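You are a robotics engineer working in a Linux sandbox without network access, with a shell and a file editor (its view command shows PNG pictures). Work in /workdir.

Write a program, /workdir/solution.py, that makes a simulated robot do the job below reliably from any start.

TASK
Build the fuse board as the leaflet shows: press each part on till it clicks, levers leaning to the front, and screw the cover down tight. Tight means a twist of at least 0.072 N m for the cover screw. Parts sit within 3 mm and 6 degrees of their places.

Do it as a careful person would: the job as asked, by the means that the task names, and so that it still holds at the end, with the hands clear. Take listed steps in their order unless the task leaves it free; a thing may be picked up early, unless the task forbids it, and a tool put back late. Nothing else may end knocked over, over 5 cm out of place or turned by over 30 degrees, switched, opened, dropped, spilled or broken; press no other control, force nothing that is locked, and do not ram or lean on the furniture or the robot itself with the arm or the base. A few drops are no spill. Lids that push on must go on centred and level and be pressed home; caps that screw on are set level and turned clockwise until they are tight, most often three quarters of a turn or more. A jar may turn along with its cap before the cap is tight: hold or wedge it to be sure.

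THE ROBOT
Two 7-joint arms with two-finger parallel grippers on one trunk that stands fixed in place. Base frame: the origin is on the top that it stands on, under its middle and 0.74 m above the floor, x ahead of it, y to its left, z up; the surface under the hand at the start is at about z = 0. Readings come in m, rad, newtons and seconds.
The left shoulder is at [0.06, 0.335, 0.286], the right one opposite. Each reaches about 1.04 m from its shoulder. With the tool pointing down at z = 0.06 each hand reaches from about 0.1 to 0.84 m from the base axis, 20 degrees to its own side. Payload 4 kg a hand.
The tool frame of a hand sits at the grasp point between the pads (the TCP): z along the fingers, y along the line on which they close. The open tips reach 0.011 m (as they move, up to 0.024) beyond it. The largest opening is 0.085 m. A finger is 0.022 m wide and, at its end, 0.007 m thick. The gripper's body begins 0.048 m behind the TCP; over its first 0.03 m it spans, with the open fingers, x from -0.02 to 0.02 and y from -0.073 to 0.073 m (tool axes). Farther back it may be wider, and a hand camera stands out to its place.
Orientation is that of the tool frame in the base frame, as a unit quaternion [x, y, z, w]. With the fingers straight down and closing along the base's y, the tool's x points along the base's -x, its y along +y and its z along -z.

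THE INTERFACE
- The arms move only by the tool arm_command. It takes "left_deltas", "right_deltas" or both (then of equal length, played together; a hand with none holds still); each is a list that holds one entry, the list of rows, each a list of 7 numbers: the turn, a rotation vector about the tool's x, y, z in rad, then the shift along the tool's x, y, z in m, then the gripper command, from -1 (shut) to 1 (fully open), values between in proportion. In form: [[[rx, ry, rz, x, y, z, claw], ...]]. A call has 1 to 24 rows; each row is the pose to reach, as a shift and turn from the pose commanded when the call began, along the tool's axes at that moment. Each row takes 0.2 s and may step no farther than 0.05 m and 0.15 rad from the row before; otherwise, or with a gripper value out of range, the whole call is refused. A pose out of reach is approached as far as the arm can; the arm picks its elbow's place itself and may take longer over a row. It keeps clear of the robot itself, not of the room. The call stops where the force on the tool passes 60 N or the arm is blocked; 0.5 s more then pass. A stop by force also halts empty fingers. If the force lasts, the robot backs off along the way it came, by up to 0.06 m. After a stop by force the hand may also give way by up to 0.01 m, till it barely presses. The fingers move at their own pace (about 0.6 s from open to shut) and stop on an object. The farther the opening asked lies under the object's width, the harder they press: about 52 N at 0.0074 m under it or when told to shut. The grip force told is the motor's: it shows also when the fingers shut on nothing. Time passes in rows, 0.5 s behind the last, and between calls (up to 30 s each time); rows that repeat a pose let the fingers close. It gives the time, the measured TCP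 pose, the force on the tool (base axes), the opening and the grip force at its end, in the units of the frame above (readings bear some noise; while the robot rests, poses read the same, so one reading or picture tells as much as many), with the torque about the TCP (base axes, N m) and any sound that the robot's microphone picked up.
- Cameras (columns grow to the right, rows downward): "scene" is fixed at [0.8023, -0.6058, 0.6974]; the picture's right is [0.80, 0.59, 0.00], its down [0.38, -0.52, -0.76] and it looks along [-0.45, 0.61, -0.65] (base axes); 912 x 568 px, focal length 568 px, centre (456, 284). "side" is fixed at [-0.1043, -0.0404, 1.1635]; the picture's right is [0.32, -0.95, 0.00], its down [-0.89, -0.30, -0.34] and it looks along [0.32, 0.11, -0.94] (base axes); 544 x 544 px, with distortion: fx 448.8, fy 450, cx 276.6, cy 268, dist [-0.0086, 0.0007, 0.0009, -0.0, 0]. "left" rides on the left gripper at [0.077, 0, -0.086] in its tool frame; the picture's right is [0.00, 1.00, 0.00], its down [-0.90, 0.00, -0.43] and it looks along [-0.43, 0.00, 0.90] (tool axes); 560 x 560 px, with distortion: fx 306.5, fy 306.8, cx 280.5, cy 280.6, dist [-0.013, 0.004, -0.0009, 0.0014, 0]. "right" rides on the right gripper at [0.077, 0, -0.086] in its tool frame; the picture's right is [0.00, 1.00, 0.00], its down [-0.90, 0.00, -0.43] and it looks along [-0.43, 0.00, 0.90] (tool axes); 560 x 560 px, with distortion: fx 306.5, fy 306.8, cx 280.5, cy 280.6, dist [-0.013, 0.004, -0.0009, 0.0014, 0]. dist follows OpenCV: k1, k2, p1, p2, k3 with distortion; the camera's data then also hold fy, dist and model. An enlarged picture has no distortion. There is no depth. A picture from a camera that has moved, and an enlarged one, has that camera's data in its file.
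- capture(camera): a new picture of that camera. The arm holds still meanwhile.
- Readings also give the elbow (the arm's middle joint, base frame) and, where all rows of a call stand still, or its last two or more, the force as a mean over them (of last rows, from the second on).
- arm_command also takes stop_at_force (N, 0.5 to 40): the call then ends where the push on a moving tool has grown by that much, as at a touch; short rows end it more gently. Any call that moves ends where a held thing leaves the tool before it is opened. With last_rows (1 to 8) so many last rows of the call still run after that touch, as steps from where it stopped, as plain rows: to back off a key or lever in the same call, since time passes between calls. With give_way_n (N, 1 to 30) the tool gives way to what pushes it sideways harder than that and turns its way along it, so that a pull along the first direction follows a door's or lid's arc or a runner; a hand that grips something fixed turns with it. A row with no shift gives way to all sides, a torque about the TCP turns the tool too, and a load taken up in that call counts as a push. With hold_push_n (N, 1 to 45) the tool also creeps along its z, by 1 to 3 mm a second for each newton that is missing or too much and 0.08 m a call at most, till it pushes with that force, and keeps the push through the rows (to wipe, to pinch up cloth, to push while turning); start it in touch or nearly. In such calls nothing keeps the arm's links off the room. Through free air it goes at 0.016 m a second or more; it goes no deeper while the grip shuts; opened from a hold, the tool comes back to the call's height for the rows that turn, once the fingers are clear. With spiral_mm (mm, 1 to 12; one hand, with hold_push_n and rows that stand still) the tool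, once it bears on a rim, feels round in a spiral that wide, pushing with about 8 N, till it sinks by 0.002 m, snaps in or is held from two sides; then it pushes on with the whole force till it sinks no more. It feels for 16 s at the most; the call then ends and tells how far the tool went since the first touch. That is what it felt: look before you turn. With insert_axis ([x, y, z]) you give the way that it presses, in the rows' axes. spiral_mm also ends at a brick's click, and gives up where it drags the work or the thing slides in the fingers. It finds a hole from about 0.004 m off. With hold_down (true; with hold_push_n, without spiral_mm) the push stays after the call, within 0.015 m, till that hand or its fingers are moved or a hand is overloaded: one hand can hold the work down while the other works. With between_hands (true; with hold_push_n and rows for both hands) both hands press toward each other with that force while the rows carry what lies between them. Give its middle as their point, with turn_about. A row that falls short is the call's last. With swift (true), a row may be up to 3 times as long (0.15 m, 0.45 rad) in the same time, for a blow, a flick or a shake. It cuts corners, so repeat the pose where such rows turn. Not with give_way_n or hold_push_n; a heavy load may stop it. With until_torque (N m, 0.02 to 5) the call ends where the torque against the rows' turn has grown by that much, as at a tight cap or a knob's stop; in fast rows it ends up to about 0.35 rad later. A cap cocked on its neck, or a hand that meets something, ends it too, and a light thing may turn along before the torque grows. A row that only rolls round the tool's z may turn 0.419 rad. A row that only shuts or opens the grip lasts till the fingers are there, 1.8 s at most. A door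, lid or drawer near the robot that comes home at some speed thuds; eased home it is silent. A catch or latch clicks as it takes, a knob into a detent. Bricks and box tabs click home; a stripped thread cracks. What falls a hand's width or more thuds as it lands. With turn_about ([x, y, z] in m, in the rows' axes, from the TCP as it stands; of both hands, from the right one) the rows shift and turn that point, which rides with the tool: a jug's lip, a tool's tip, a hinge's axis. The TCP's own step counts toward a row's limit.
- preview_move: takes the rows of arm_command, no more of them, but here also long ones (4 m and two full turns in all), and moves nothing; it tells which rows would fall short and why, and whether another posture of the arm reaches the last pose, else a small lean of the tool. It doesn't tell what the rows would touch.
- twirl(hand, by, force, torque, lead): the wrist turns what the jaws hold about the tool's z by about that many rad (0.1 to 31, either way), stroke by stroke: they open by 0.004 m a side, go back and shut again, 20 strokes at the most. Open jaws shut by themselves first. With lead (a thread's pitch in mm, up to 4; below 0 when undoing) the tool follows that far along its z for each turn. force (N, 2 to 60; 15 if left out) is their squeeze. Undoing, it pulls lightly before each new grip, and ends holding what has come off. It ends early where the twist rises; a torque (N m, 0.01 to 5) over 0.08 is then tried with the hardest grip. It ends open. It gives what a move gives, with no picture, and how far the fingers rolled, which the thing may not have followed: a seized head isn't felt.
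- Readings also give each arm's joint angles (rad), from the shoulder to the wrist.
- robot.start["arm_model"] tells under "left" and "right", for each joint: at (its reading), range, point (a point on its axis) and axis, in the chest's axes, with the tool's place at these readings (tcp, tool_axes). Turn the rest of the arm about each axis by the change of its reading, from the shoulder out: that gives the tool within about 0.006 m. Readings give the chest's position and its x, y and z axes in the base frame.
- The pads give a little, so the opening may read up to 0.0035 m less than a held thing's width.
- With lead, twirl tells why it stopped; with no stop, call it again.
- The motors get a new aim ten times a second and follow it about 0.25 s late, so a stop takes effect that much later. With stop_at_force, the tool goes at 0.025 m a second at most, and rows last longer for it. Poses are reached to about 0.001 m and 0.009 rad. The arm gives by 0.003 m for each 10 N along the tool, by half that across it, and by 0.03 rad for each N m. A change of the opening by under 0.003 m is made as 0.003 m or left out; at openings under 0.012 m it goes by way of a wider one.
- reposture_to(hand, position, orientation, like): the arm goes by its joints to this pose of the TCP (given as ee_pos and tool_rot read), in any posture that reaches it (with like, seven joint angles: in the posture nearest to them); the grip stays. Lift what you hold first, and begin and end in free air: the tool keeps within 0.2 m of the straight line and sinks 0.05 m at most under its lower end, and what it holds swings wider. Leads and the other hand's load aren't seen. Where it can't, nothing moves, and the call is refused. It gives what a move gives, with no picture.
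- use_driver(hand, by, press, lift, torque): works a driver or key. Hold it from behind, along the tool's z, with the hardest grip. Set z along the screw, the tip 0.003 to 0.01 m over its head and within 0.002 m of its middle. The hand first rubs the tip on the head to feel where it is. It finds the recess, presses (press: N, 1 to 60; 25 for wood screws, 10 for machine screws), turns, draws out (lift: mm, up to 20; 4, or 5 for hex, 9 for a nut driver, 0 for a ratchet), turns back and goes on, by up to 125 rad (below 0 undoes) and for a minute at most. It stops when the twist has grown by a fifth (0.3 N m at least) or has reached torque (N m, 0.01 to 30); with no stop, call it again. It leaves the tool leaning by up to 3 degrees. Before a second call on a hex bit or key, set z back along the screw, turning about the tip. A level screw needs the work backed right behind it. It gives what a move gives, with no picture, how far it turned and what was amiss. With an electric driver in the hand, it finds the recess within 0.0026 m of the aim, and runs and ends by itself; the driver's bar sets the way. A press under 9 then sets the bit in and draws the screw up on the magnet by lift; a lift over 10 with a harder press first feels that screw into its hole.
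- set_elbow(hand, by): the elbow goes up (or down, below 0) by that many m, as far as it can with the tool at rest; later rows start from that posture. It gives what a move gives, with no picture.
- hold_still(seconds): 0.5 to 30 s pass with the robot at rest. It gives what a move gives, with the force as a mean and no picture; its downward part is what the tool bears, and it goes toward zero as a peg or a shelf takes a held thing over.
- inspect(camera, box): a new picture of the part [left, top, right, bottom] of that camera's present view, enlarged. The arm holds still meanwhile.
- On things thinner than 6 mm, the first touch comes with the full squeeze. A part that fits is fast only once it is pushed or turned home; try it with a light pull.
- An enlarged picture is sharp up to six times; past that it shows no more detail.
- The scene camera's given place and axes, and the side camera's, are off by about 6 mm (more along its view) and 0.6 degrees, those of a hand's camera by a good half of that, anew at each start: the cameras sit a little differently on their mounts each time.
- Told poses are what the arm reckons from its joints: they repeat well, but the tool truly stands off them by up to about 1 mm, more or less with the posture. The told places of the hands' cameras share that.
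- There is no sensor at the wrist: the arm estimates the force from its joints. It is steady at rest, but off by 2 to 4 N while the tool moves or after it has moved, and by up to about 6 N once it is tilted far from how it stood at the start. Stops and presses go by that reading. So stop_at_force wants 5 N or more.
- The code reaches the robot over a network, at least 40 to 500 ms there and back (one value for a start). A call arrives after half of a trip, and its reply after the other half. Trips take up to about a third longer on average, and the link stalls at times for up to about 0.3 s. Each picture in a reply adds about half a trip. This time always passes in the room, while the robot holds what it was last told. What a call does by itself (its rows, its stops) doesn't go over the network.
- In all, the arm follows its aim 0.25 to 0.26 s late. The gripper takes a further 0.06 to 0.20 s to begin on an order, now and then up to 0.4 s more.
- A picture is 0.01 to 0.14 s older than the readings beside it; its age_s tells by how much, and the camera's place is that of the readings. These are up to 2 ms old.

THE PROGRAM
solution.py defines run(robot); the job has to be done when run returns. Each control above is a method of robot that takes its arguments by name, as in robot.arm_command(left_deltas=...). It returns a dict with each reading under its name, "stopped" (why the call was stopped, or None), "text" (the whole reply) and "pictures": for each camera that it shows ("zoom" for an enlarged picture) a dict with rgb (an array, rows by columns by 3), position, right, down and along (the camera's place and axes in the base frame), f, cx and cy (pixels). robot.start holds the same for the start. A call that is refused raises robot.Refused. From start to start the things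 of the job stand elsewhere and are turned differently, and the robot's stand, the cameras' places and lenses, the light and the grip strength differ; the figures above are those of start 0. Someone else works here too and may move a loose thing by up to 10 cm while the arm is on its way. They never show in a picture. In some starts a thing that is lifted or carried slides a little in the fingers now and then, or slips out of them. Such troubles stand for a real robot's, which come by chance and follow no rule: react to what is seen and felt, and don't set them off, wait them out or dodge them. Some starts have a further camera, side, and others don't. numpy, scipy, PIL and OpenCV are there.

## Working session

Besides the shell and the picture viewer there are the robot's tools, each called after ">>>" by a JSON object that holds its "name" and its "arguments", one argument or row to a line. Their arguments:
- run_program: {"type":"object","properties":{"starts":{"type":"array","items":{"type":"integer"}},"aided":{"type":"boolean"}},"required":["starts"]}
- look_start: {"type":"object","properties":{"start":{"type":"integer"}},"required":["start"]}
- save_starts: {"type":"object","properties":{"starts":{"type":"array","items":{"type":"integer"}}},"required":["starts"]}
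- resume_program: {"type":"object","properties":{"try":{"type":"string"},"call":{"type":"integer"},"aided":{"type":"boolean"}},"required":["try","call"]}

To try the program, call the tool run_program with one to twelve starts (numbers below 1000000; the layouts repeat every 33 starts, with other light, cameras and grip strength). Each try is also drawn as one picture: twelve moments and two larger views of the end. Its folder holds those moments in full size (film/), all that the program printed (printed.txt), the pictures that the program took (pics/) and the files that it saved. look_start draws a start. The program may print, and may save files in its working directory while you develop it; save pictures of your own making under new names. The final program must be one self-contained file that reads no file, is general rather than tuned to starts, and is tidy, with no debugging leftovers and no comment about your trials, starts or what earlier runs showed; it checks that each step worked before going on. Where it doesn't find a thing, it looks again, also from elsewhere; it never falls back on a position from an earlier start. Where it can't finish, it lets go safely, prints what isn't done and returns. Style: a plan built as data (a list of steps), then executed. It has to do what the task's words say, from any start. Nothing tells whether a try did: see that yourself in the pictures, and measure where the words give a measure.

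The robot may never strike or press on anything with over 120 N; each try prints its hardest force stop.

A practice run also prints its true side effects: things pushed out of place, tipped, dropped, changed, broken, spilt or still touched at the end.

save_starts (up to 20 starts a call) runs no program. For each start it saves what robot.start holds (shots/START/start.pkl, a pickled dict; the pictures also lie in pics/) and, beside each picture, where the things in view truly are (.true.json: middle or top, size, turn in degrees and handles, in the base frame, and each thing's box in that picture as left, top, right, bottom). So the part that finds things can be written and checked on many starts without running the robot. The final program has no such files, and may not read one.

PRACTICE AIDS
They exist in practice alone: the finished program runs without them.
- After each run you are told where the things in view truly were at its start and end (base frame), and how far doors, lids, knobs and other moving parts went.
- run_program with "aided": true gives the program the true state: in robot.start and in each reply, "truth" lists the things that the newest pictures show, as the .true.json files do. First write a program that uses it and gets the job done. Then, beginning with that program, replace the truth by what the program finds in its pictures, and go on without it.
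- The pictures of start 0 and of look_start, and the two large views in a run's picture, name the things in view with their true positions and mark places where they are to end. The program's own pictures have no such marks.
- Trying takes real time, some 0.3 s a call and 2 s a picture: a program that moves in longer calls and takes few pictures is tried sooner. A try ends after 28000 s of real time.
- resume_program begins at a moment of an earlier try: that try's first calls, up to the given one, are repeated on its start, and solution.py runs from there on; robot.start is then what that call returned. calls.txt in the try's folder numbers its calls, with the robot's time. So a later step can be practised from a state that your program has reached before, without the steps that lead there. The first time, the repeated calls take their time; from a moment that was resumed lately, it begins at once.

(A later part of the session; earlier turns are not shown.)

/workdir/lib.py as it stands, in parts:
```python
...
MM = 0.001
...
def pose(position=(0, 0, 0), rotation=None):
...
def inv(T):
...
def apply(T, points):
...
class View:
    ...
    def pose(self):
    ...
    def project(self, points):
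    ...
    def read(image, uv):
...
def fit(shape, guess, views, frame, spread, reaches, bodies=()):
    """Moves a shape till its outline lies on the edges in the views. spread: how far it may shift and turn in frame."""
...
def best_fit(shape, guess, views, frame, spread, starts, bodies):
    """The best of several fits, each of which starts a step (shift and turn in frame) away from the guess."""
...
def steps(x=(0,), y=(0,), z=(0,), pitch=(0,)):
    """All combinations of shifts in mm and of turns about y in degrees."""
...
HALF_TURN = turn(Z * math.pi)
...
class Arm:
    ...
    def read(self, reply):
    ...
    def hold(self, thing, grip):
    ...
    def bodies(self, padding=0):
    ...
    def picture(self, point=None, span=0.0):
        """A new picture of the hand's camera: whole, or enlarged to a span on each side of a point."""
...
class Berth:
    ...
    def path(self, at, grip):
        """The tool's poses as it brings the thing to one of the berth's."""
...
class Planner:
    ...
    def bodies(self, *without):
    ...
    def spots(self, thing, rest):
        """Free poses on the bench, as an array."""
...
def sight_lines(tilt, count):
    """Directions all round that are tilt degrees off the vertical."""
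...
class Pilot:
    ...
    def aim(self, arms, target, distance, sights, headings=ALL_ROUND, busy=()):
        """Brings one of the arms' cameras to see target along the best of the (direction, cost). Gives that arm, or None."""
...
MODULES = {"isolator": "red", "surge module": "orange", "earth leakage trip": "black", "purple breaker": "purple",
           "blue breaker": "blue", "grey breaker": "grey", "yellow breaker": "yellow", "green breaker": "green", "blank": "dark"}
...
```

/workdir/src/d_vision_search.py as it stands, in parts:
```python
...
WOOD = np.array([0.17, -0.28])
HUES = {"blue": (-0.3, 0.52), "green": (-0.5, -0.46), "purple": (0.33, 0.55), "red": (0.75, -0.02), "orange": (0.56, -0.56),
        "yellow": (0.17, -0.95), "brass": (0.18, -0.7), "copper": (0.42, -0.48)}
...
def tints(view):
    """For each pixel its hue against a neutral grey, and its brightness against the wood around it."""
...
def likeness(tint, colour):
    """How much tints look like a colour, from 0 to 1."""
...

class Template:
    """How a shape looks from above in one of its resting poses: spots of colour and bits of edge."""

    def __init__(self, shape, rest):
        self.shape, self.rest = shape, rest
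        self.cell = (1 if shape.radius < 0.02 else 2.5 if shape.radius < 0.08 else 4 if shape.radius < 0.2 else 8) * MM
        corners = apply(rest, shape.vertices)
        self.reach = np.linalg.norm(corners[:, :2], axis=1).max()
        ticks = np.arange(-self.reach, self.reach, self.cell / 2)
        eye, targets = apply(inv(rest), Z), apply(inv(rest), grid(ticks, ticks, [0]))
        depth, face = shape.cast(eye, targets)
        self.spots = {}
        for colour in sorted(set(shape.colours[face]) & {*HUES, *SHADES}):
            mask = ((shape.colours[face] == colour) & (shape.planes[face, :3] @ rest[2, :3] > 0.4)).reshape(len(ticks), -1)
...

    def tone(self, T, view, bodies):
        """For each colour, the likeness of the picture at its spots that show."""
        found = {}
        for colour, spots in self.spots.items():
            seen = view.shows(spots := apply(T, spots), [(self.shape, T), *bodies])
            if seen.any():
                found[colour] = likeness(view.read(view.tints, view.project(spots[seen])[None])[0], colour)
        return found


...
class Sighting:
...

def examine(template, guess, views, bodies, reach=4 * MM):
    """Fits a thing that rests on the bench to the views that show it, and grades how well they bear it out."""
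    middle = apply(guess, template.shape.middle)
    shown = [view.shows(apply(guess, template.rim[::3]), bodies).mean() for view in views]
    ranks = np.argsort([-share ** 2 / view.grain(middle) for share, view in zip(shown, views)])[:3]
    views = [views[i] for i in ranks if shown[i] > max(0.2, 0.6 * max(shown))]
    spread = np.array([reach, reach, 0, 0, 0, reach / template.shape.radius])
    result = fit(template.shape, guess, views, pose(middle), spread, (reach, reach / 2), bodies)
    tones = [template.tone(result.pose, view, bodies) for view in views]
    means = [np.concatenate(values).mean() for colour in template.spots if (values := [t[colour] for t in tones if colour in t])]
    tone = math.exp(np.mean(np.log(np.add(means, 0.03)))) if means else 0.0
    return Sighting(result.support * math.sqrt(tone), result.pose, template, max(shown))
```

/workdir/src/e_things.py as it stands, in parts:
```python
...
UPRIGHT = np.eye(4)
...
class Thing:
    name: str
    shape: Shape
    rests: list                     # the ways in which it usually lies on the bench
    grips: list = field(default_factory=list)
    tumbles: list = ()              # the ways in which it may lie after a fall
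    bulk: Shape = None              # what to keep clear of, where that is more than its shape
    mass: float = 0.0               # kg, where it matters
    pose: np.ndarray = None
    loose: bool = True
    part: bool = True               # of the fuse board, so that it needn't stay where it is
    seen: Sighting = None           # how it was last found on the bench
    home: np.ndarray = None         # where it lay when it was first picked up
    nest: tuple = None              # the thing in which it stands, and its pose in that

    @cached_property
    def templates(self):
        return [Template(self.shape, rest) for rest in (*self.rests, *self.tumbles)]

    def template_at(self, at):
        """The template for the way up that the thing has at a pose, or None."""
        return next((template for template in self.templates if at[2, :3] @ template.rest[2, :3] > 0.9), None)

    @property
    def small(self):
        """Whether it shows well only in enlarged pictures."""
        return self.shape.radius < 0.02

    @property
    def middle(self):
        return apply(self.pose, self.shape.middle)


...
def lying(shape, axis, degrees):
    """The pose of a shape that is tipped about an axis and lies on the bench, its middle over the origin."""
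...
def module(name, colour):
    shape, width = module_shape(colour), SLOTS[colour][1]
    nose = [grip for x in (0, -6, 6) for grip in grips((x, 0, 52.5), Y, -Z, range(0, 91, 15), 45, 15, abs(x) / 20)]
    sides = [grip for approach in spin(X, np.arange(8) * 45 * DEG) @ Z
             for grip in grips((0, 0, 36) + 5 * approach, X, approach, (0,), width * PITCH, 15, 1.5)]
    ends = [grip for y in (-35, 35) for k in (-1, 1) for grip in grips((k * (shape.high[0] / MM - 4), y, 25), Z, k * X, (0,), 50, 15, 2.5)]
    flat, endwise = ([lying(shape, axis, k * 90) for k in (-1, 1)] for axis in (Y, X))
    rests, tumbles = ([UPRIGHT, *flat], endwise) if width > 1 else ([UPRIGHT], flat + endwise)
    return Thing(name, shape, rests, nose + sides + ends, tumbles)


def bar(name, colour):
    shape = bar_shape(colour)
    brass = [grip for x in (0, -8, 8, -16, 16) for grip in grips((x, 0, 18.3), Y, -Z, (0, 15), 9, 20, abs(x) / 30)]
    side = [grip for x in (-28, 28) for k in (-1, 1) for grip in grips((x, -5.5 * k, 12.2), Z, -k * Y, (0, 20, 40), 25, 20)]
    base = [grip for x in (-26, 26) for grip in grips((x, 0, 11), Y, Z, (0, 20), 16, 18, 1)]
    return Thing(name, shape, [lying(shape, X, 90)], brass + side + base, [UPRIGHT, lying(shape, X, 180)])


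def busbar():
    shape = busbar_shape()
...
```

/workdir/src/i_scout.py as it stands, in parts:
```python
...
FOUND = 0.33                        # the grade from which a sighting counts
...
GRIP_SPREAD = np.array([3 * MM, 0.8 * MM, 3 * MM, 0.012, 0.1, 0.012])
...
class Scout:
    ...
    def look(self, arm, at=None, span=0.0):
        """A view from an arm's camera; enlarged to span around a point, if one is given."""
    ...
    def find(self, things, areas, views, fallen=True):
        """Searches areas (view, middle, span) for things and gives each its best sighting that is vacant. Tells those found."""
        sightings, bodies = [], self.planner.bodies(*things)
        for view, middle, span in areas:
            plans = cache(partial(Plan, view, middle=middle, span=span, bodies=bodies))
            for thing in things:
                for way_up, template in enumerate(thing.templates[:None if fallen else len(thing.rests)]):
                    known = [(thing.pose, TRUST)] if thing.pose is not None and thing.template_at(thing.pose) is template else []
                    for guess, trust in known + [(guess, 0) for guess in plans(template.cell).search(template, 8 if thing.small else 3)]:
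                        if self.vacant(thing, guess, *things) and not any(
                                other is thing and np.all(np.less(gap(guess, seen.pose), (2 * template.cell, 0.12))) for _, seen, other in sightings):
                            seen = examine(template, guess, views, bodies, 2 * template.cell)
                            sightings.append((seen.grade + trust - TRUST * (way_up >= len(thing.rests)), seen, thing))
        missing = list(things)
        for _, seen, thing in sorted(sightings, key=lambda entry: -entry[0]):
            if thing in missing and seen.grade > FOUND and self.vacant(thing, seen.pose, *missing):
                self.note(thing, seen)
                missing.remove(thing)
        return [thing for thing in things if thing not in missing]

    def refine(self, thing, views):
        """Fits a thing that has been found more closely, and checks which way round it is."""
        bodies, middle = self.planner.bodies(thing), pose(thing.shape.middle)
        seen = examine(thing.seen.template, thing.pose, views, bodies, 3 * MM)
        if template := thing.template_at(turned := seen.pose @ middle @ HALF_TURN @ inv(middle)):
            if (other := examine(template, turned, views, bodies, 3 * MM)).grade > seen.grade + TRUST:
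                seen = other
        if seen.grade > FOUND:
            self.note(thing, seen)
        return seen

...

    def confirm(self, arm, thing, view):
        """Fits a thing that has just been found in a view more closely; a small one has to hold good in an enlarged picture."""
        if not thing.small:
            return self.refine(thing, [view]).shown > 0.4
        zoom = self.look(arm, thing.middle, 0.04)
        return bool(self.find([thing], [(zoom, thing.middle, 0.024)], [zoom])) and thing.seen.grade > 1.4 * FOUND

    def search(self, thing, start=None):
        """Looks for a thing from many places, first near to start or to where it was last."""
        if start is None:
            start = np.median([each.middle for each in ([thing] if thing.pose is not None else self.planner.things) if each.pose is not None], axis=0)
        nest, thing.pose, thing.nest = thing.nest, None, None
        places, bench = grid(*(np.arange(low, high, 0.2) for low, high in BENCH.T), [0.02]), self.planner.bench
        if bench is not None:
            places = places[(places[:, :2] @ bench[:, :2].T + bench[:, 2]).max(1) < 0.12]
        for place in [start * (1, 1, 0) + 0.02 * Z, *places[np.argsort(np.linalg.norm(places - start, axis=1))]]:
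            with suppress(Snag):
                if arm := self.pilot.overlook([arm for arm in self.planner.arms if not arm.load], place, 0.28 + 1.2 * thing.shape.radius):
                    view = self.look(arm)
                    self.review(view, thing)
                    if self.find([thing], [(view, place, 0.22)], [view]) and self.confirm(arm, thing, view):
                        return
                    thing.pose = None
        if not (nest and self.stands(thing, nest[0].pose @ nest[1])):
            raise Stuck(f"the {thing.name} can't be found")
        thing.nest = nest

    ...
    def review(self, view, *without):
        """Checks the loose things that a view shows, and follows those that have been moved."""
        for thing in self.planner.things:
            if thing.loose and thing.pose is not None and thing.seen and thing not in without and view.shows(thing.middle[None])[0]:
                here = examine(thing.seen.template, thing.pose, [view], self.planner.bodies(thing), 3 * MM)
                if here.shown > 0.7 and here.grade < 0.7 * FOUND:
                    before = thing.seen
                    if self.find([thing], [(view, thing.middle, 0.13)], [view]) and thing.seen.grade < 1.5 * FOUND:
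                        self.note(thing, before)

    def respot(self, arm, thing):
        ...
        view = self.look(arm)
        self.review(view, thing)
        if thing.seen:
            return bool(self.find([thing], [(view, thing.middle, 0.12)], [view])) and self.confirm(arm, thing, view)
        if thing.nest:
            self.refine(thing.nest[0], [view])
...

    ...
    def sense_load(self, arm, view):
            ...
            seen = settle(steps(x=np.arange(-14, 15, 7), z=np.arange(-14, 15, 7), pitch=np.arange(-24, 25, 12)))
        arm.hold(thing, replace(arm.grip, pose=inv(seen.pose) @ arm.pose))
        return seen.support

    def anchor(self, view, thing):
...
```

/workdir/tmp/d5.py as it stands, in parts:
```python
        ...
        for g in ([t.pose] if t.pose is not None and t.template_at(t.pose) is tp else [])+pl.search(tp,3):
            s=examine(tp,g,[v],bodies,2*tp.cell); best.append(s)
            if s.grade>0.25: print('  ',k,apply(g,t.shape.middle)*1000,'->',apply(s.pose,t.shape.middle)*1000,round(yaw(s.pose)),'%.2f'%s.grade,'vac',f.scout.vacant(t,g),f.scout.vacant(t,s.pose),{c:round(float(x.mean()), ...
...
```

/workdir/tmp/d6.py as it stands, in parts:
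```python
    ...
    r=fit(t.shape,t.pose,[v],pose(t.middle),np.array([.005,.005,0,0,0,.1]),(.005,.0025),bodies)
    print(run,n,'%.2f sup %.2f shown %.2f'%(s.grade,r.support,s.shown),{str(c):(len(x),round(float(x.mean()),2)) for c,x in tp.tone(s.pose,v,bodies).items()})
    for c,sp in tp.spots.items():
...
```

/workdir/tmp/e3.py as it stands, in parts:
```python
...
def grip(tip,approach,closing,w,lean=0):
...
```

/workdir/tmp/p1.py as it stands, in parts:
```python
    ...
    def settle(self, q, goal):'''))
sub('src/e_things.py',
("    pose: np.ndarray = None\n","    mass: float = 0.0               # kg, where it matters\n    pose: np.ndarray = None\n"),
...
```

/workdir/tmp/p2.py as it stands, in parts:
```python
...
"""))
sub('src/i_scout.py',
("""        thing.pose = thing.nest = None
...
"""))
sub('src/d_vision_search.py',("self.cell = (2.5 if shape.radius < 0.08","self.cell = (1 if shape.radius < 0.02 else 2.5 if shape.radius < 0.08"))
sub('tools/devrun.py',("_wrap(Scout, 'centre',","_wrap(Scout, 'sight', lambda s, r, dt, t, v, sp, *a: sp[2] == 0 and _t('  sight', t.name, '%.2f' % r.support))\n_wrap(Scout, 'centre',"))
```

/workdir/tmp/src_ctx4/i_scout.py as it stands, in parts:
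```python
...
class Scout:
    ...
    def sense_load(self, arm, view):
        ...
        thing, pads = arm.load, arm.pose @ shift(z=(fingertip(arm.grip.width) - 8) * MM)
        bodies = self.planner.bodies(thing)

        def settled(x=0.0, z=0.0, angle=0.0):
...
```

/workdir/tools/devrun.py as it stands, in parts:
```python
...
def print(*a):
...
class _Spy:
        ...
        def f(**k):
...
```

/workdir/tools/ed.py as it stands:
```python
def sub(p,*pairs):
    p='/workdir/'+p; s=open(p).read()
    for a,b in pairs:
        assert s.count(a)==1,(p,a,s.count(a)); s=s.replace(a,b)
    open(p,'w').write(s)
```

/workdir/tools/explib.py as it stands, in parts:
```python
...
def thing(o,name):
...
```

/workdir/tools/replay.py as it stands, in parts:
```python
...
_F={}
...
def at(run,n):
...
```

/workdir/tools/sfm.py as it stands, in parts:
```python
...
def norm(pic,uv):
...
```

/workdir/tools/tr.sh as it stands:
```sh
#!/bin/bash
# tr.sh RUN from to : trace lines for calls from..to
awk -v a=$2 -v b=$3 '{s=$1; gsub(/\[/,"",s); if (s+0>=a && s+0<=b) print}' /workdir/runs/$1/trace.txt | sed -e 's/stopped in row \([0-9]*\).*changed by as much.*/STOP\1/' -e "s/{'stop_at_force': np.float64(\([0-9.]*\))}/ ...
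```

View /workdir/tmp/o.png

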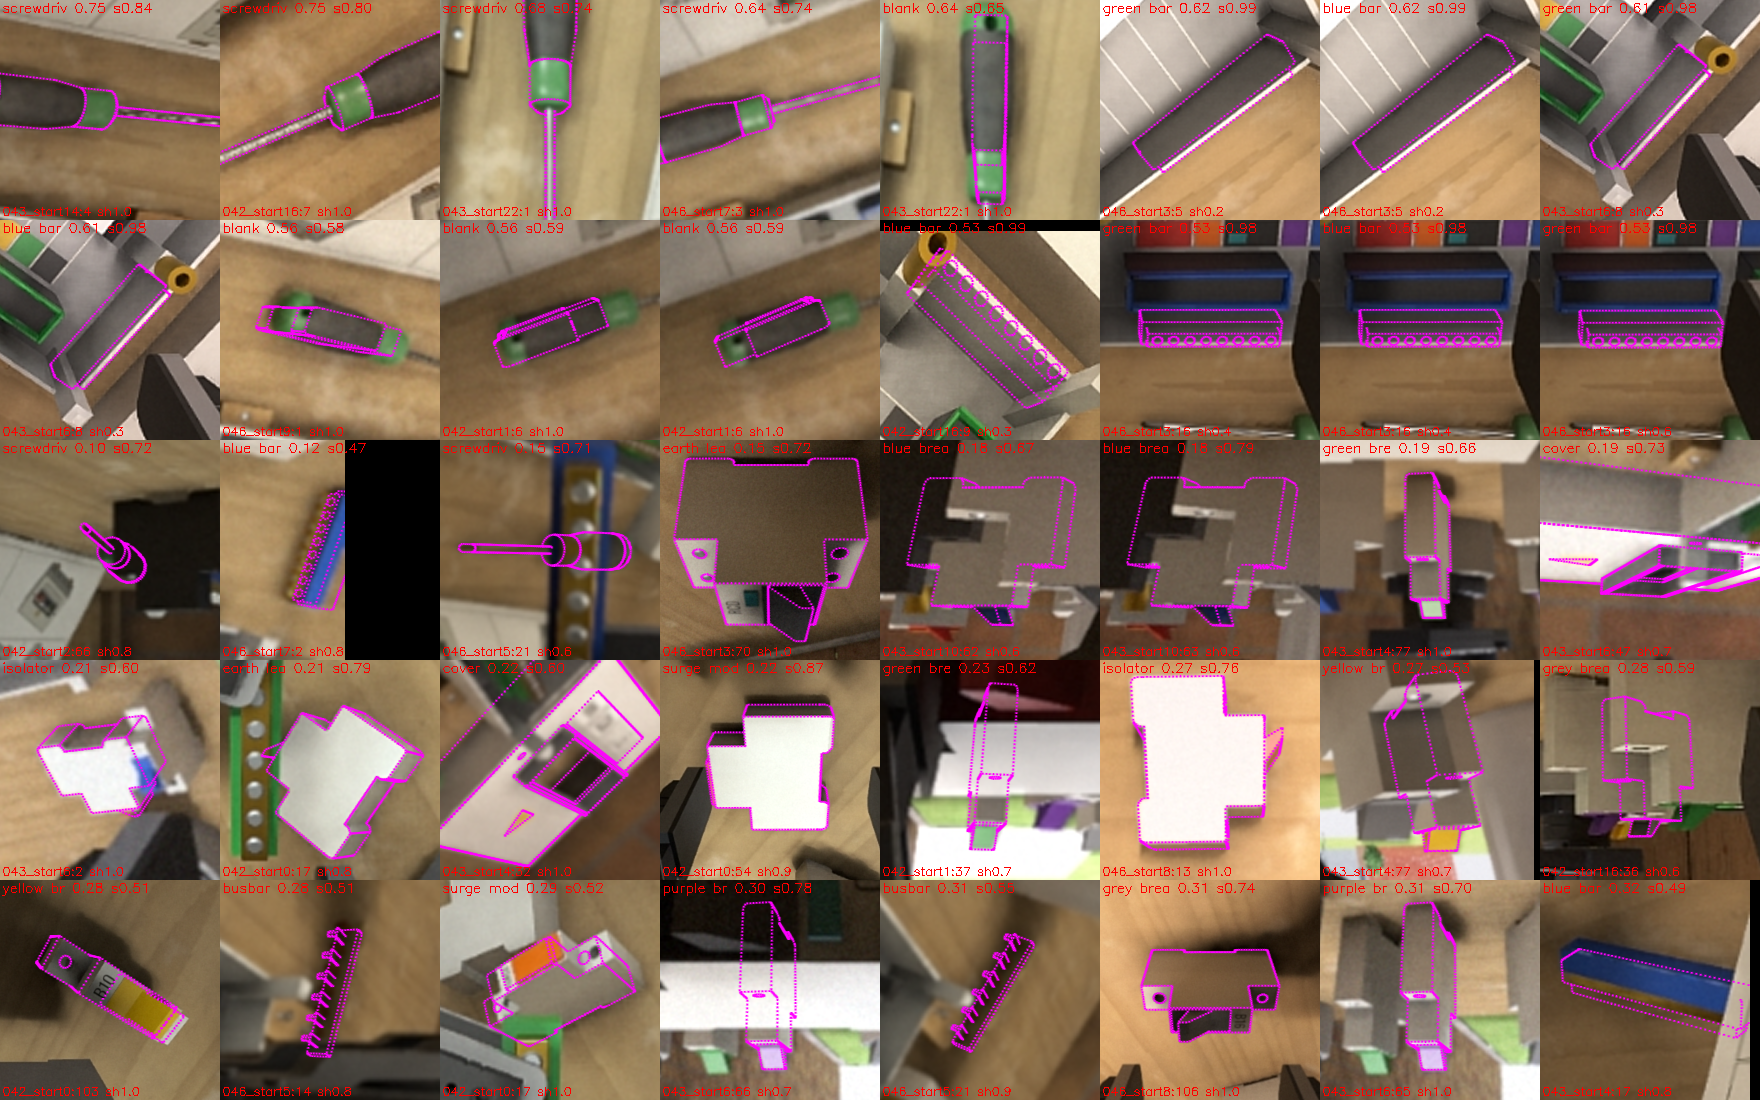

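```bash
cd /workdir && python - <<'E'
import sys; sys.path.insert(0,'tools')
from ed import sub
sub('src/d_vision_search.py',
('''class Template:
    """How a shape looks from above in one of its resting poses: spots of colour and bits of edge."""

    def __init__(self, shape, rest):
        self.shape, self.rest = shape, rest
''','''def faded(tint, colour):
    """Where glare or shadow may have made a colour into these tints."""
    return tint[..., 2] > 0.1 if colour in HUES else np.linalg.norm(tint[..., :2] - WOOD / 2, axis=-1) < 0.25


class Template:
    """How a shape looks from above in one of its resting poses: spots of colour and bits of edge."""

    def __init__(self, shape, rest, badge):
        self.shape, self.rest, self.badge = shape, rest, badge
'''),
('''    def tone(self, T, view, bodies):
        """For each colour, the likeness of the picture at its spots that show."""''','''    def tone(self, T, view, bodies, familiar):
        """For each colour, the likeness of the picture at its spots that show. A familiar thing may be in bad light."""'''),
('''                found[colour] = likeness(view.read(view.tints, view.project(spots[seen])[None])[0], colour)
''','''                tint = view.read(view.tints, view.project(spots[seen])[None])[0]
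                found[colour] = np.maximum(likeness(tint, colour), 0.4 * familiar * faded(tint, colour))
'''),
('''def examine(template, guess, views, bodies, reach=4 * MM):''','''def examine(template, guess, views, bodies, reach=3 * MM, familiar=True):'''),
('''    tones = [template.tone(result.pose, view, bodies) for view in views]
    means = [np.concatenate(values).mean() for colour in template.spots if (values := [t[colour] for t in tones if colour in t])]
    tone = math.exp(np.mean(np.log(np.add(means, 0.03)))) if means else 0.0
    return Sighting(result.support * math.sqrt(tone), result.pose, template, max(shown))
''','''    tones = [template.tone(result.pose, view, bodies, familiar) for view in views]
    means = {colour: np.concatenate(values).mean() + 0.03 for colour in template.spots if (values := [t[colour] for t in tones if colour in t])}
    tone = math.prod(means.values()) ** (1 / len(means)) if means else 0.0
    if template.badge in template.spots:
        tone *= math.sqrt(means.get(template.badge, 0.6 if familiar else 0.1))
    return Sighting(result.support * math.sqrt(tone), result.pose, template, max(shown))
'''))
sub('src/e_things.py',
('''    bulk: Shape = None ''','''    badge: str = None               # the colour that tells it from its likes
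    bulk: Shape = None '''),
('Template(self.shape, rest) for','Template(self.shape, rest, self.badge) for'),
('nose + sides + ends, tumbles)','nose + sides + ends, tumbles, colour)'),
('[UPRIGHT, lying(shape, X, 180)])\n\n\ndef busbar','[UPRIGHT, lying(shape, X, 180)], colour)\n\n\ndef busbar'))
sub('src/i_scout.py',
('''                            seen = examine(template, guess, views, bodies, 2 * template.cell)
''','''                            familiar = thing.pose is not None and np.linalg.norm(apply(guess, thing.shape.middle) - thing.middle) < 0.012
                            seen = examine(template, guess, views, bodies, 2 * template.cell, familiar)
'''),
('examine(thing.seen.template, thing.pose, views, bodies, 3 * MM)','examine(thing.seen.template, thing.pose, views, bodies)'),
('examine(template, turned, views, bodies, 3 * MM)','examine(template, turned, views, bodies)'),
('[view], self.planner.bodies(thing), 3 * MM)','[view], self.planner.bodies(thing))'))
E
sed -i 's/tp.tone(s.pose,v,bodies)/tp.tone(s.pose,v,bodies,False)/; s/s=examine(tp,g,\[v\],bodies,2\*tp.cell);/s=examine(tp,g,[v],bodies,2*tp.cell,t.pose is not None and np.linalg.norm(apply(g,t.shape.middle)-t.middle)<.012);/' tmp/d5.py tmp/d6.py
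python tmp/d5.py "grey breaker" 046_start8:100 046_start8:101 046_start8:103 046_start12:97 046_start12:100| cut -c1-200; grep -n "grey breaker:[0-9]" runs/046_start12/trace.txt | head -4 | cut -c1-200;  W=170 tools/tr.sh 046_start12 455 472 | grep -v "mv [0-9]* "
```

```text
046_start8 100 known (array([ 232.9 , -178.38,   41.  ]), -111, (np.float64(0.69), 0)) true [ 232. -177.   41.] dict_keys(['name', 'centre', 'size', 'yaw', 'tilt', 'foot_top_z'])
   0 [ 232.9  -178.38   41.  ] -> [ 232.84 -177.07   41.  ] -111 0.47 vac True True {np.str_('grey'): 0.0, np.str_('steel'): 0.0, np.str_('white'): 0.24}
   0 [ 232.9  -175.88   41.  ] -> [ 232.84 -177.07   41.  ] -111 0.47 vac True True {np.str_('grey'): 0.0, np.str_('steel'): 0.0, np.str_('white'): 0.24}
   0 [ 225.4  -175.88   41.  ] -> [ 226.4  -174.57   41.  ] 69 0.27 vac True True {np.str_('grey'): 0.01, np.str_('steel'): 0.88, np.str_('white'): 0.21}
046_start8 101 known None true [ 232. -177.   41.] dict_keys(['name', 'centre', 'size', 'yaw', 'tilt', 'foot_top_z'])
   0 [ 229.5 -177.    41. ] -> [ 231.77 -178.09   41.  ] 69 0.38 vac True True {np.str_('grey'): 0.9, np.str_('steel'): 0.35, np.str_('white'): 0.69}
   0 [ 229.5 -177.    41. ] -> [ 231.51 -178.     41.  ] -111 0.46 vac True True {np.str_('grey'): 0.95, np.str_('steel'): 0.47, np.str_('white'): 0.76}
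   0 [ 249.5 -184.5   41. ] -> [ 251.66 -186.39   41.  ] 70 0.32 vac True True {np.str_('grey'): 0.72, np.str_('steel'): 0.76, np.str_('white'): 0.55}
   3 [ 224.5 -174.5   41. ] -> [ 224.24 -174.38   41.  ] -108 0.39 vac True True {np.str_('grey'): 0.93, np.str_('white'): 0.69}
   3 [ 229.5 -177.    41. ] -> [ 228.87 -177.     41.  ] 69 0.52 vac True True {np.str_('grey'): 0.66, np.str_('white'): 0.78}
   3 [ 249.5 -184.5   41. ] -> [ 249.   -184.89   41.  ] 72 0.43 vac True True {np.str_('grey'): 0.93, np.str_('white'): 0.62}
   4 [ 229.5 -177.    41. ] -> [ 228.73 -176.94   41.  ] -111 0.59 vac True True {np.str_('grey'): 0.7, np.str_('white'): 0.78}
   4 [ 224.5 -174.5   41. ] -> [ 222.95 -173.67   41.  ] 72 0.35 vac True True {np.str_('grey'): 0.98, np.str_('white'): 0.52}
   4 [ 247.  -184.5   41. ] -> [ 248.88 -185.     41.  ] -117 0.25 vac True True {np.str_('grey'): 0.93, np.str_('white'): 0.31}
046_start8 103 known (array([ 233.07, -177.5 ,   41.  ]), -111, (np.float64(0.76), 0)) true [ 232. -177.   41.] dict_keys(['name', 'centre', 'size', 'yaw', 'tilt', 'foot_top_z'])
   0 [ 233.07 -177.5    41.  ] -> [ 232.3  -177.25   41.  ] -111 0.40 vac True True {np.str_('grey'): 0.0, np.str_('steel'): 0.0, np.str_('white'): 0.26}
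   0 [ 233.07 -177.5    41.  ] -> [ 232.31 -177.24   41.  ] -111 0.40 vac True True {np.str_('grey'): 0.0, np.str_('steel'): 0.0, np.str_('white'): 0.26}
   0 [ 233.07 -177.5    41.  ] -> [ 232.47 -177.28   41.  ] 69 0.35 vac True True {np.str_('grey'): 0.05, np.str_('steel'): 0.0, np.str_('white'): 0.27}
   3 [315.57 -70.    41.  ] -> [311.27 -72.31  41.  ] -155 0.27 vac False False {np.str_('grey'): 0.73, np.str_('white'): 0.64}
046_start12 97 known None true [ 159. -210.   41.] dict_keys(['name', 'centre', 'size', 'yaw', 'tilt', 'foot_top_z'])
121:[92 238s]   find 0.6s grey breaker:0.33@[541.3 365.1  41. ]
623:[477 1011s]   find 0.6s grey breaker:0.38@[540.4 381.1  41. ]
647:[493 1044s]   find 0.8s grey breaker:0.34@[541.4 365.4  41. ]
661:[502 1062s]   find 0.6s grey breaker:0.38@[426.7 270.3  41. ]
[463 978s] ## STEP 8 press on the grey breaker
[467 992s] approach 0.2s ('left', 45, 0.3, 0)
[468 992s] look left 96
[468 992s] find 0.3s grey breaker:NONE
[470 995s] look left 97
[470 995s] find 0.4s grey breaker:NONE
[472 998s] look left 98
[472 998s] find 0.4s grey breaker:NONETraceback (most recent call last):
  File "/workdir/tmp/d5.py", line 15, in <module>
    s=max(best,key=lambda s:s.grade)
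ValueError: max() iterable argument is empty
```

```bash
cd /workdir && python - <<'E'
import sys; sys.path.insert(0,'tools')
from ed import sub
sub('src/i_scout.py',
('''    def confirm(self, arm, thing, view):
        """Fits a thing that has just been found in a view more closely; a small one has to hold good in an enlarged picture."""
        if not thing.small:
            return self.refine(thing, [view]).shown > 0.4
        zoom = self.look(arm, thing.middle, 0.04)
        return bool(self.find([thing], [(zoom, thing.middle, 0.024)], [zoom])) and thing.seen.grade > 1.4 * FOUND
''','''    def confirm(self, arm, thing, view):
        """Whether a thing that has just been found holds good in a second picture: an enlarged one if it is small, else one from aslant."""
        middle, radius, views = thing.middle, thing.shape.radius, [view]
        if thing.small:
            views = [self.look(arm, middle, 0.04)]
        elif self.pilot.aim([arm], middle, 0.2 + 1.2 * radius, [(sight, abs(sight @ thing.pose[:3, 1])) for sight in sight_lines(35, 8)]):
            views.append(self.look(arm))
        thing.pose = None
        return bool(self.find([thing], [(each, middle, radius + 0.012) for each in views], views)) and thing.seen.grade > 1.3 * FOUND
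'''),
('''            return bool(self.find([thing], [(view, thing.middle, 0.12)], [view])) and self.confirm(arm, thing, view)
''','''            found = bool(self.find([thing], [(view, thing.middle, 0.12)], [view]))
            return found and (self.confirm(arm, thing, view) if thing.small else self.refine(thing, [view]).shown > 0.4)
'''),
('''                    if self.find([thing], [(view, place, 0.22)], [view]) and self.confirm(arm, thing, view):
                        return
                    thing.pose = None
''','''                    if self.find([thing], [(view, place, 0.22)], [view]) and self.confirm(arm, thing, view):
                        return
            thing.pose = None
'''))
E
cat > tmp/d8.py <<'E'
import sys; sys.path.insert(0,'/workdir/tools')
from replay import *
import replay
for run in sys.argv[1:]:
    L=open(f'/workdir/runs/{run}/trace.txt').read().split('\n'); done=set(); out=[]
    for i,l in enumerate(L):
        if ' in hand ' in l and any(k in l for k in MODULES) and ' look ' in L[i-1]:
            n=int(L[i-1].split()[-1]); f,a,v,T=at(run,n); t=a.load
            key=(t.name,a.side,a.grip.width)
            if key in done or t.name=='blank' and 0: continue
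            done.add(key); bodies=f.planner.bodies(t); mid=pose(t.shape.middle)
            r=best_fit(t.shape,t.pose,[v],a.pads,GRIP_SPREAD,steps(x=(-5,0,5),z=(-5,0,5)),bodies)
            q=fit(t.shape,r.pose@mid@HALF_TURN@inv(mid),[v],a.pads,GRIP_SPREAD/3,(1.5*MM,MM),bodies)
            out.append('%s/%d %.2f %+.2f'%(t.name[:5],a.grip.width,r.support,r.support-q.support))
    print(run,' | '.join(out),flush=True); replay._F.clear()
E
python tmp/d8.py 046_start22 046_start3 046_start5 046_start7 046_start8 046_start12 043_start4 043_start6 043_start10
```

```text
046_start22 isola/45 0.70 +0.26 | surge/45 0.77 +0.09 | earth/45 0.93 +0.05 | earth/45 0.72 +0.13 | purpl/45 0.76 +0.10 | blue /45 0.77 +0.13 | grey /45 0.76 +0.13 | yello/45 0.78 +0.14 | green/45 0.71 +0.11 | blank/45 0.90 -0.00
046_start3 isola/45 0.84 +0.10 | isola/45 0.78 +0.14 | surge/45 0.81 +0.07 | earth/45 0.71 +0.07 | purpl/45 0.86 +0.12 | blue /45 0.75 +0.07 | grey /45 0.85 +0.13 | yello/45 0.85 +0.11 | green/45 0.74 +0.10 | blank/45 0.86 +0.01
046_start5 isola/50 0.89 +0.06 | isola/45 0.73 +0.25 | isola/45 0.85 +0.19 | surge/45 0.75 +0.07 | surge/45 0.81 +0.07 | earth/45 0.64 +0.21 | earth/45 0.72 +0.14 | purpl/45 0.80 +0.13 | blue /45 0.65 +0.13 | grey /45 0.75 +0.13 | yello/45 0.74 +0.09 | yello/50 0.90 -0.00 | yello/18 0.73 +0.15 | green/45 0.78 +0.12 | blank/45 0.86 -0.00
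046_start7 isola/45 0.74 -0.02 | isola/45 0.79 +0.16 | surge/45 0.80 +0.09 | earth/45 0.71 +0.18 | purpl/45 0.75 +0.10 | blue /45 0.77 +0.14 | grey /45 0.78 +0.13 | yello/45 0.73 +0.07 | green/45 0.69 +0.09 | blank/45 0.82 +0.00
046_start8 isola/50 0.86 +0.00 | isola/45 0.73 +0.25 | surge/45 0.79 +0.03 | earth/45 0.77 +0.11 | purpl/45 0.85 +0.12 | blue /18 0.78 +0.11 | blue /45 0.86 +0.11 | green/45 0.76 +0.10
046_start12 isola/45 0.79 +0.30 | surge/45 0.85 +0.09 | earth/50 0.84 +0.05 | earth/45 0.92 +0.10 | purpl/45 0.81 +0.16 | blue /45 0.81 +0.15
043_start4 blank/45 0.83 -0.00 | isola/50 0.81 -0.00 | isola/45 0.89 +0.04 | surge/45 0.81 +0.09 | earth/50 0.83 +0.03 | earth/45 0.54 +0.18 | purpl/45 0.80 +0.12 | blue /45 0.73 +0.10 | grey /45 0.75 +0.13 | yello/45 0.80 +0.11 | yello/45 0.74 +0.15 | green/45 0.79 +0.16 | green/45 0.76 +0.13
043_start6 isola/50 0.73 +0.02 | isola/45 0.91 +0.04 | isola/45 0.76 +0.18 | surge/45 0.82 +0.07 | earth/45 0.68 +0.10 | purpl/45 0.82 +0.14 | blue /45 0.82 +0.14 | grey /45 0.79 +0.13 | yello/18 0.68 +0.01 | yello/45 0.72 +0.13 | green/45 0.82 +0.12 | blank/45 0.88 +0.01
043_start10 isola/45 0.83 +0.05 | isola/45 0.80 +0.22 | surge/45 0.79 +0.07 | earth/45 0.66 +0.22 | purpl/45 0.75 +0.10 | blue /45 0.81 +0.12 | grey /45 0.70 +0.11 | yello/45 0.75 +0.12 | yello/45 0.78 +0.11 | green/45 0.76 +0.13 | blank/45 0.89 -0.00
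```

```bash
cd /workdir && python - <<'E'
import sys; sys.path.insert(0,'tools')
from ed import sub
sub('src/i_scout.py',
('''        arm.hold(thing, replace(arm.grip, pose=inv(seen.pose) @ arm.pose))
        return seen.support
''','''        turned = fit(thing.shape, thing.reversed(seen.pose), [view], arm.pads, GRIP_SPREAD / 3, (1.5 * MM, MM), self.planner.bodies(thing))
        if seen.support + 0.06 < turned.support > 0.66:
            seen = turned
        arm.hold(thing, replace(arm.grip, pose=inv(seen.pose) @ arm.pose))
        return seen.support
'''),
('''        bodies, middle = self.planner.bodies(thing), pose(thing.shape.middle)
        seen = examine''','''        bodies = self.planner.bodies(thing)
        seen = examine'''),
('turned := seen.pose @ middle @ HALF_TURN @ inv(middle)','turned := thing.reversed(seen.pose)'))
sub('src/e_things.py',
('''    @property
    def small(self):''','''    def reversed(self, at):
        """A pose with front and back swapped."""
        return at @ pose(self.shape.middle) @ HALF_TURN @ pose(-self.shape.middle)

    @property
    def small(self):'''))
E
W=200 tools/tr.sh 046_start22 985 1100 | grep -v "mv [0-9]* \[" | grep -v " look " | cut -c1-190 | head -90
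```

```text
[989 1652s] r mv 10 saf5 [463. -14.3 255. ] F [-0.3 -1.4 0.7] op 33.2 g 66.8 STOP10
[990 1654s] r mv 7 {'hold_push_n': 12} [463.4 -14.7 255. ] F [-1.2 -2.4 10.8] op 33.2 g 66.5 Tz 0.26 q [0.4 0.6 -0.5 1.3 0.3 1.3 2.3]
[990 1654s] landed [0.1 3.5 1. ]
[991 1656s] r mv 4 {'hold_push_n': 12} [463.4 -15.2 254.7] F [-1.5 -1.6 11.5] op 33.2 g 67.1 Tz 0.22
[992 1657s] r mv 4 {'hold_push_n': 12} [462.9 -14.8 254.6] F [-1.6 -3.1 11.3] op 33.2 g 66.8 Tz 0.16
[993 1659s] r mv 4 {'hold_push_n': 12} [463.4 -14.9 254.5] F [-1.8 -2.8 12.4] op 33.2 g 66.9 Tz 0.14
[994 1660s] r mv 4 {'hold_push_n': 12} [463.5 -15.5 254.5] F [-1. -3. 11.7] op 33.2 g 66.9 Tz 0.28
[995 1662s] r mv 4 {'hold_push_n': 12} [462.9 -15.5 254.6] F [-1.1 -2.7 10.1] op 33.2 g 66.5 Tz 0.17
[996 1663s] r mv 4 {'hold_push_n': 12} [462.5 -14.3 254.4] F [-1. -1.7 12.1] op 33.2 g 67.1 Tz 0.18
[997 1664s] r mv 4 {'hold_push_n': 12} [462.9 -14.7 254.4] F [-2.3 -2.4 10.8] op 33.2 g 66.5 Tz 0.22
[998 1666s] r mv 4 {'hold_push_n': 12} [462.8 -14.8 254.3] F [-2.4 -2.2 10.8] op 33.2 g 67.1 Tz 0.24
[999 1667s] r mv 4 {'hold_push_n': 12} [462.9 -15.1 254.2] F [-2.1 -1.9 10.9] op 33.2 g 67.0 Tz 0.17
[999 1667s] stroke 270 False seats 9 tip [-1.5 3.3 0.2] head 6.7 recess [-0.3 3.3]
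[1008 1682s] r mv 7 {'hold_push_n': 12} [463. -13.6 254.3] F [-1.4 -2.8 11.2] op 32.8 g 66.8 Tz 0.26 q [0.3 0.6 -0.6 1.3 0.3 1.3 2.2]
[1008 1682s] landed [-0.7 3.6 0.3]
[1009 1684s] r mv 4 {'hold_push_n': 12} [462.5 -13. 254.1] F [-1.6 -1.4 11. ] op 32.8 g 67.2 Tz 0.24
[1010 1685s] r mv 4 {'hold_push_n': 12} [462.8 -14.4 254.4] F [0. -2.9 11.4] op 32.8 g 66.3 Tz 0.20
[1011 1687s] r mv 4 {'hold_push_n': 12} [462.8 -14.5 253.2] F [-0.9 -2.5 12.2] op 32.8 g 67.0 Tz 0.21
[1012 1688s] r mv 4 {'hold_push_n': 12} [463.1 -15. 253.1] F [-1. -2.7 9. ] op 32.8 g 66.6 Tz 0.16
[1013 1690s] r mv 4 {'hold_push_n': 12} [462.8 -14.9 253.2] F [-1.4 -2.5 11.9] op 32.8 g 66.5 Tz 0.12
[1014 1691s] r mv 4 {'hold_push_n': 12} [463.1 -14.6 253.1] F [-2. -2.8 12.2] op 32.8 g 66.8 Tz 0.39
[1015 1692s] r mv 4 {'hold_push_n': 12} [463.1 -14.4 253. ] F [-2.7 -2.7 9.9] op 32.8 g 66.4 Tz 0.18
[1016 1694s] r mv 4 {'hold_push_n': 12} [463.1 -14.6 253. ] F [-2.2 -2.7 12.6] op 32.8 g 66.5 Tz 0.21
[1017 1695s] r mv 4 {'hold_push_n': 12} [462.7 -14.7 252.9] F [-1.9 -1.8 12.2] op 32.8 g 66.3 Tz 0.29
[1017 1695s] stroke 270 False seats 16 tip [-1.7 3.2 -1.1] head 6.7 recess [-0.6 3.3]
[1025 1710s] r mv 7 {'hold_push_n': 12} [462. -14.1 252.8] F [-1.1 -1.1 12.1] op 32.8 g 66.4 Tz 0.28 q [0.3 0.6 -0.6 1.3 0.3 1.3 2.2]
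[1025 1710s] landed [-1.3 3.8 -1.2]
[1026 1711s] r mv 4 {'hold_push_n': 12} [462.7 -14.4 252.5] F [-0.4 -1.7 9.8] op 32.8 g 66.2 Tz 0.32
[1027 1712s] ## the screwdriver has slid off the right screw
[1031 1717s] in hand 0.3s screwdriver support 0.72 [-0.7 -0.3 1. ] [-0.1 0.6 -1.4]
[1033 1722s] helper ('left', array([-0.1, 0.7, -0.7]))
[1034 1722s] in hand 0.3s screwdriver support 0.73 [0.1 -0.2 -0.7] [-0. 0.3 -1.4]
[1036 1722s] gauge 0.75 [-1.6 3.4 27.4] [0.6 0.1 0.3] anch [-0.5 2.3 0.4] [-1.3 2.1 0.1] true [2.1 -2.1 26.5]
[1040 1728s] r mv 5 saf9 [461.9 -15.9 264.5] F [0.2 -0.8 -0.9] op 32.8 g 67.0
[1041 1728s] in hand 0.3s screwdriver support 0.70 [0.1 -0.2 -0.5] [-0. 0.3 -1.2]
[1043 1728s] gauge 0.73 [-0.2 -0.4 10.3] [0.4 0.2 -0.1] anch [0.1 0.4 0. ] [-0.7 2. 0.4] true [4.1 -5.1 9.5]
[1049 1733s] in hand 0.3s screwdriver support 0.69 [0.2 -0.2 -0.8] [0. 0.2 -1.2]
[1051 1733s] gauge 0.74 [0.6 0.4 7.4] [0.1 -0.1 0.5] anch [0.3 0.5 -0. ] [-1. 1.6 0.3] true [4.1 -3.1 7.5]
[1054 1741s] r mv 9 saf5 [462.4 -17.1 253.7] F [0. -0.5 -0.1] op 32.8 g 66.2 STOP9
[1055 1743s] r mv 7 {'hold_push_n': 12} [462.1 -16.9 253.7] F [-0.6 -1.6 11.3] op 32.8 g 67.1 Tz 0.35 q [0.4 0.6 -0.4 1.3 0.2 1.3 1.5]
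[1055 1743s] landed [0.5 1.2 -2. ]
[1056 1744s] r mv 4 {'hold_push_n': 12} [462.3 -15.7 253.5] F [-0.5 -2.1 11.1] op 32.8 g 66.3 Tz 0.21
[1057 1746s] r mv 4 {'hold_push_n': 12} [462.1 -15.8 253.4] F [-2.5 -3.1 12.3] op 32.8 g 66.2 Tz 0.19
[1058 1747s] r mv 4 {'hold_push_n': 12} [461.8 -15.5 253.4] F [-3. -2.4 11.2] op 32.8 g 66.6 Tz 0.27
[1059 1748s] r mv 4 {'hold_push_n': 12} [462.3 -15.3 253.3] F [-1.8 -0.6 8.5] op 32.8 g 66.5 Tz 0.26
[1060 1750s] r mv 4 {'hold_push_n': 12} [462.9 -14.7 253.3] F [-2.9 0.1 11.6] op 32.8 g 66.6 Tz 0.25
[1061 1751s] ## the screwdriver has slid off the right screw
[1066 1760s] in hand 0.3s screwdriver support 0.73 [-0.3 -0.3 0.3] [-0.2 1. -1.2]
[1068 1764s] helper ('left', array([-0.1, 0.6, -0.8]))
[1069 1764s] in hand 0.3s screwdriver support 0.73 [-0.3 -0.3 0.4] [-0.2 0.9 -1.3]
[1071 1764s] gauge 0.78 [-1.5 2.5 29.2] [0.1 0.4 -0.3] anch [-0.5 2.1 0.3] [-0.7 2. 0.1] true [3.1 -2.1 27.5]
[1077 1772s] r mv 5 saf9 [462.7 -16.9 261.8] F [0.1 -1.2 -1.6] op 32.8 g 66.8
[1078 1772s] in hand 0.3s screwdriver support 0.70 [-0.4 -0.3 0.7] [-0.2 1.3 -1.1]
[1080 1772s] gauge 0.72 [-0.8 0.7 3.7] [0.3 0.3 -0.2] anch [0.8 0.5 -0. ] [-0.7 2.1 0.1] true [3.1 -4.1 6.5]
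[1085 1776s] in hand 0.3s screwdriver support 0.70 [0.4 -0.2 -1.5] [-0.1 1.2 -1.3]
[1087 1776s] gauge 0.72 [1.1 0.1 7.2] [-0.2 -0.8 -0. ] anch [0.4 0.4 0. ] [-0.7 2.2 0.2] true [4.1 -4.1 11.5]
[1089 1778s] in hand 0.3s screwdriver support 0.73 [-0.5 -0.3 0.5] [-0.2 1.6 -1.2]
[1091 1778s] gauge 0.72 [-1. -0. 15.1] [0.1 0.7 -0.1] anch [0.2 0.8 0.1] [-0.8 2.2 0.2] true [4.1 -4.1 13.5]
[1095 1787s] r mv 10 saf5 [463. -16.6 252.5] F [0.5 -0.7 -0.6] op 32.8 g 66.9 STOP10
[1096 1789s] r mv 7 {'hold_push_n': 12} [462.7 -16.3 252.4] F [-0.4 -2.2 11. ] op 32.8 g 66.5 Tz 0.28 q [0.4 0.6 -0.4 1.3 0.2 1.3 1.5]
[1096 1789s] landed [0.8 1. -1.4]
[1097 1790s] r mv 4 {'hold_push_n': 12} [462.8 -15.7 252.4] F [-1.4 -1.4 11.8] op 32.8 g 66.5 Tz 0.33
[1098 1792s] r mv 4 {'hold_push_n': 12} [463. -15.2 252.3] F [-1.9 -4.5 10.8] op 32.8 g 66.4 Tz 0.22
[1099 1793s] r mv 4 {'hold_push_n': 12} [462.8 -15.3 252.3] F [-2.9 -3. 12.1] op 32.8 g 66.4 Tz 0.18
[1100 1795s] r mv 4 {'hold_push_n': 12} [463. -14.8 252.2] F [-2.2 -1.6 9.1] op 32.8 g 66.6 Tz 0.25
```

```bash
cd /workdir && W=200 tools/tr.sh 046_start22 940 1052 | grep "look\|gauge\|in hand\|STEP\|landed\|stroke" | cut -c1-170 | head -60; grep -n "STEP 1[4-7]\|seat\|centre" runs/046_start22/trace.txt | cut -c1-200
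```

```text
[944 1594s] landed [-0.5 1.2 -2.5]
[947 1598s] stroke 60 True seats 74 tip [-0.8 0.8 -2.2] head 3.1 recess [-0.8 1.1]
[949 1601s] ## STEP 17 tighten the right screw
[951 1604s] look right 179
[951 1604s] in hand 0.3s screwdriver support 0.69 [0.4 -0.3 -1.7] [0.5 0.5 -1.1]
[954 1610s] look right 180
[954 1610s] in hand 0.3s screwdriver support 0.68 [0.3 -0.4 -1.3] [0.4 0. -1.2]
[955 1610s] look right 181
[956 1610s] look left 182
[956 1610s] gauge 0.76 [-1. 3. 28.4] [-0.2 0. -0.2] anch [-0.7 2.8 0.2] [-1.9 0.4 -0.3] true [4.1 0.9 28.5]
[963 1617s] look right 183
[963 1617s] in hand 4.5s screwdriver support 0.64 [0.3 -0.3 -1.5] [0.4 0.2 -1.3]
[964 1617s] look right 184
[965 1617s] look left 185
[965 1617s] gauge 0.77 [-1.1 0.4 12. ] [-0.1 0.8 -0.1] anch [-0.2 2.6 0.2] [-1.4 1.4 0.2] true [5.1 -2.1 10.5]
[971 1627s] look right 186
[971 1627s] in hand 4.4s screwdriver support 0.63 [-0.3 -0.2 0.6] [0.3 -0.1 -1.1]
[972 1627s] look right 187
[973 1627s] look left 188
[973 1627s] gauge 0.78 [-0.4 -1.1 7.9] [-0.2 -0.2 -0.1] anch [-0.3 3.1 0.1] [-1.5 1.4 0.2] true [4.1 -3.1 6.5]
[979 1636s] look right 189
[979 1636s] in hand 4.3s screwdriver support 0.63 [0.3 -0.3 -1.5] [0.3 0.1 -1.2]
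[980 1636s] look right 190
[981 1636s] look left 191
[981 1636s] gauge 0.79 [0.8 -1.3 9.8] [-0.3 -0.2 0.2] anch [-0.7 3. 0.2] [-1.4 1.2 0.2] true [5.1 -3.1 8.5]
[990 1654s] landed [0.1 3.5 1. ]
[999 1667s] stroke 270 False seats 9 tip [-1.5 3.3 0.2] head 6.7 recess [-0.3 3.3]
[1008 1682s] landed [-0.7 3.6 0.3]
[1017 1695s] stroke 270 False seats 16 tip [-1.7 3.2 -1.1] head 6.7 recess [-0.6 3.3]
[1025 1710s] landed [-1.3 3.8 -1.2]
[1031 1717s] look right 192
[1031 1717s] in hand 0.3s screwdriver support 0.72 [-0.7 -0.3 1. ] [-0.1 0.6 -1.4]
[1034 1722s] look right 193
[1034 1722s] in hand 0.3s screwdriver support 0.73 [0.1 -0.2 -0.7] [-0. 0.3 -1.4]
[1035 1722s] look right 194
[1036 1722s] look left 195
[1036 1722s] gauge 0.75 [-1.6 3.4 27.4] [0.6 0.1 0.3] anch [-0.5 2.3 0.4] [-1.3 2.1 0.1] true [2.1 -2.1 26.5]
[1041 1728s] look right 196
[1041 1728s] in hand 0.3s screwdriver support 0.70 [0.1 -0.2 -0.5] [-0. 0.3 -1.2]
[1042 1728s] look right 197
[1043 1728s] look left 198
[1043 1728s] gauge 0.73 [-0.2 -0.4 10.3] [0.4 0.2 -0.1] anch [0.1 0.4 0. ] [-0.7 2. 0.4] true [4.1 -5.1 9.5]
[1049 1733s] look right 199
[1049 1733s] in hand 0.3s screwdriver support 0.69 [0.2 -0.2 -0.8] [0. 0.2 -1.2]
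[1050 1733s] look right 200
[1051 1733s] look left 201
[1051 1733s] gauge 0.74 [0.6 0.4 7.4] [0.1 -0.1 0.5] anch [0.3 0.5 -0. ] [-1. 1.6 0.3] true [4.1 -3.1 7.5]
930:[723 1204s] ## seat 0.82 [-1.1  1.3 -0.5] [0.  0.2 0.4] anch None [-0.4  0.6 -0.1] true [-0.9  0.3  0. ]
931:[723 1204s] ## STEP 14 set the left screw in its hole
947:[736 1231s]   centre [-0.4 -0.1 -0. ] 0.98
953:[741 1240s]   centre [-1.5  0.4  0. ] 0.78
954:[741 1240s] ## STEP 15 set the right screw in its hole
969:[753 1265s]   centre [-0.5  1.  -0. ] 0.76
975:[758 1288s]   centre [-1.   1.7 -0. ] 0.81
976:[758 1288s] ## STEP 16 tighten the left screw
1042:[810 1383s]   stroke 270 False seats 9 tip [-1.2  1.  -2.8] head 7.3 recess [-0.6  1.2]
1060:[826 1410s]   stroke 270 False seats 18 tip [-1.2  0.9 -3. ] head 6.7 recess [-0.8  1.2]
1080:[844 1438s]   stroke 270 False seats 27 tip [-1.1  1.1 -3. ] head 6.1 recess [-0.8  1.2]
1101:[863 1467s]   stroke 270 False seats 36 tip [-1.1  1.3 -3. ] head 5.6 recess [-0.8  1.2]
1122:[882 1496s]   stroke 270 False seats 45 tip [-1.2  1.1 -2.9] head 5.0 recess [-0.8  1.1]
1143:[901 1525s]   stroke 270 False seats 54 tip [-1.2  0.7 -2.8] head 4.2 recess [-0.8  1.1]
1161:[917 1551s]   stroke 270 False seats 63 tip [-0.8  0.7 -2.9] head 3.7 recess [-0.9  1.1]
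1182:[936 1580s]   stroke 270 False seats 72 tip [-0.8  0.9 -3. ] head 3.1 recess [-0.9  1.1]
1195:[947 1598s]   stroke 60 True seats 74 tip [-0.8  0.8 -2.2] head 3.1 recess [-0.8  1.1]
1199:[949 1601s] ## STEP 17 tighten the right screw
1261:[999 1667s]   stroke 270 False seats 9 tip [-1.5  3.3  0.2] head 6.7 recess [-0.3  3.3]
1281:[1017 1695s]   stroke 270 False seats 16 tip [-1.7  3.2 -1.1] head 6.7 recess [-0.6  3.3]
1538:[1218 1977s]   stroke 270 False seats 9 tip [-1.1  3.2 -2.9] head 3.7 recess [0.1 2.1]
1559:[1237 2006s]   stroke 270 False seats 12 tip [-1.5  2.9 -3. ] head 2.0 recess [0.1 2.2]
1580:[1256 2035s]   stroke 270 False seats 21 tip [-0.7  3.  -3.4] head 2.0 recess [-0.5  2.5]
1598:[1272 2060s]   stroke 180 True seats 27 tip [-0.8  3.  -3.7] head 2.0 recess [-0.7  2.6]
```

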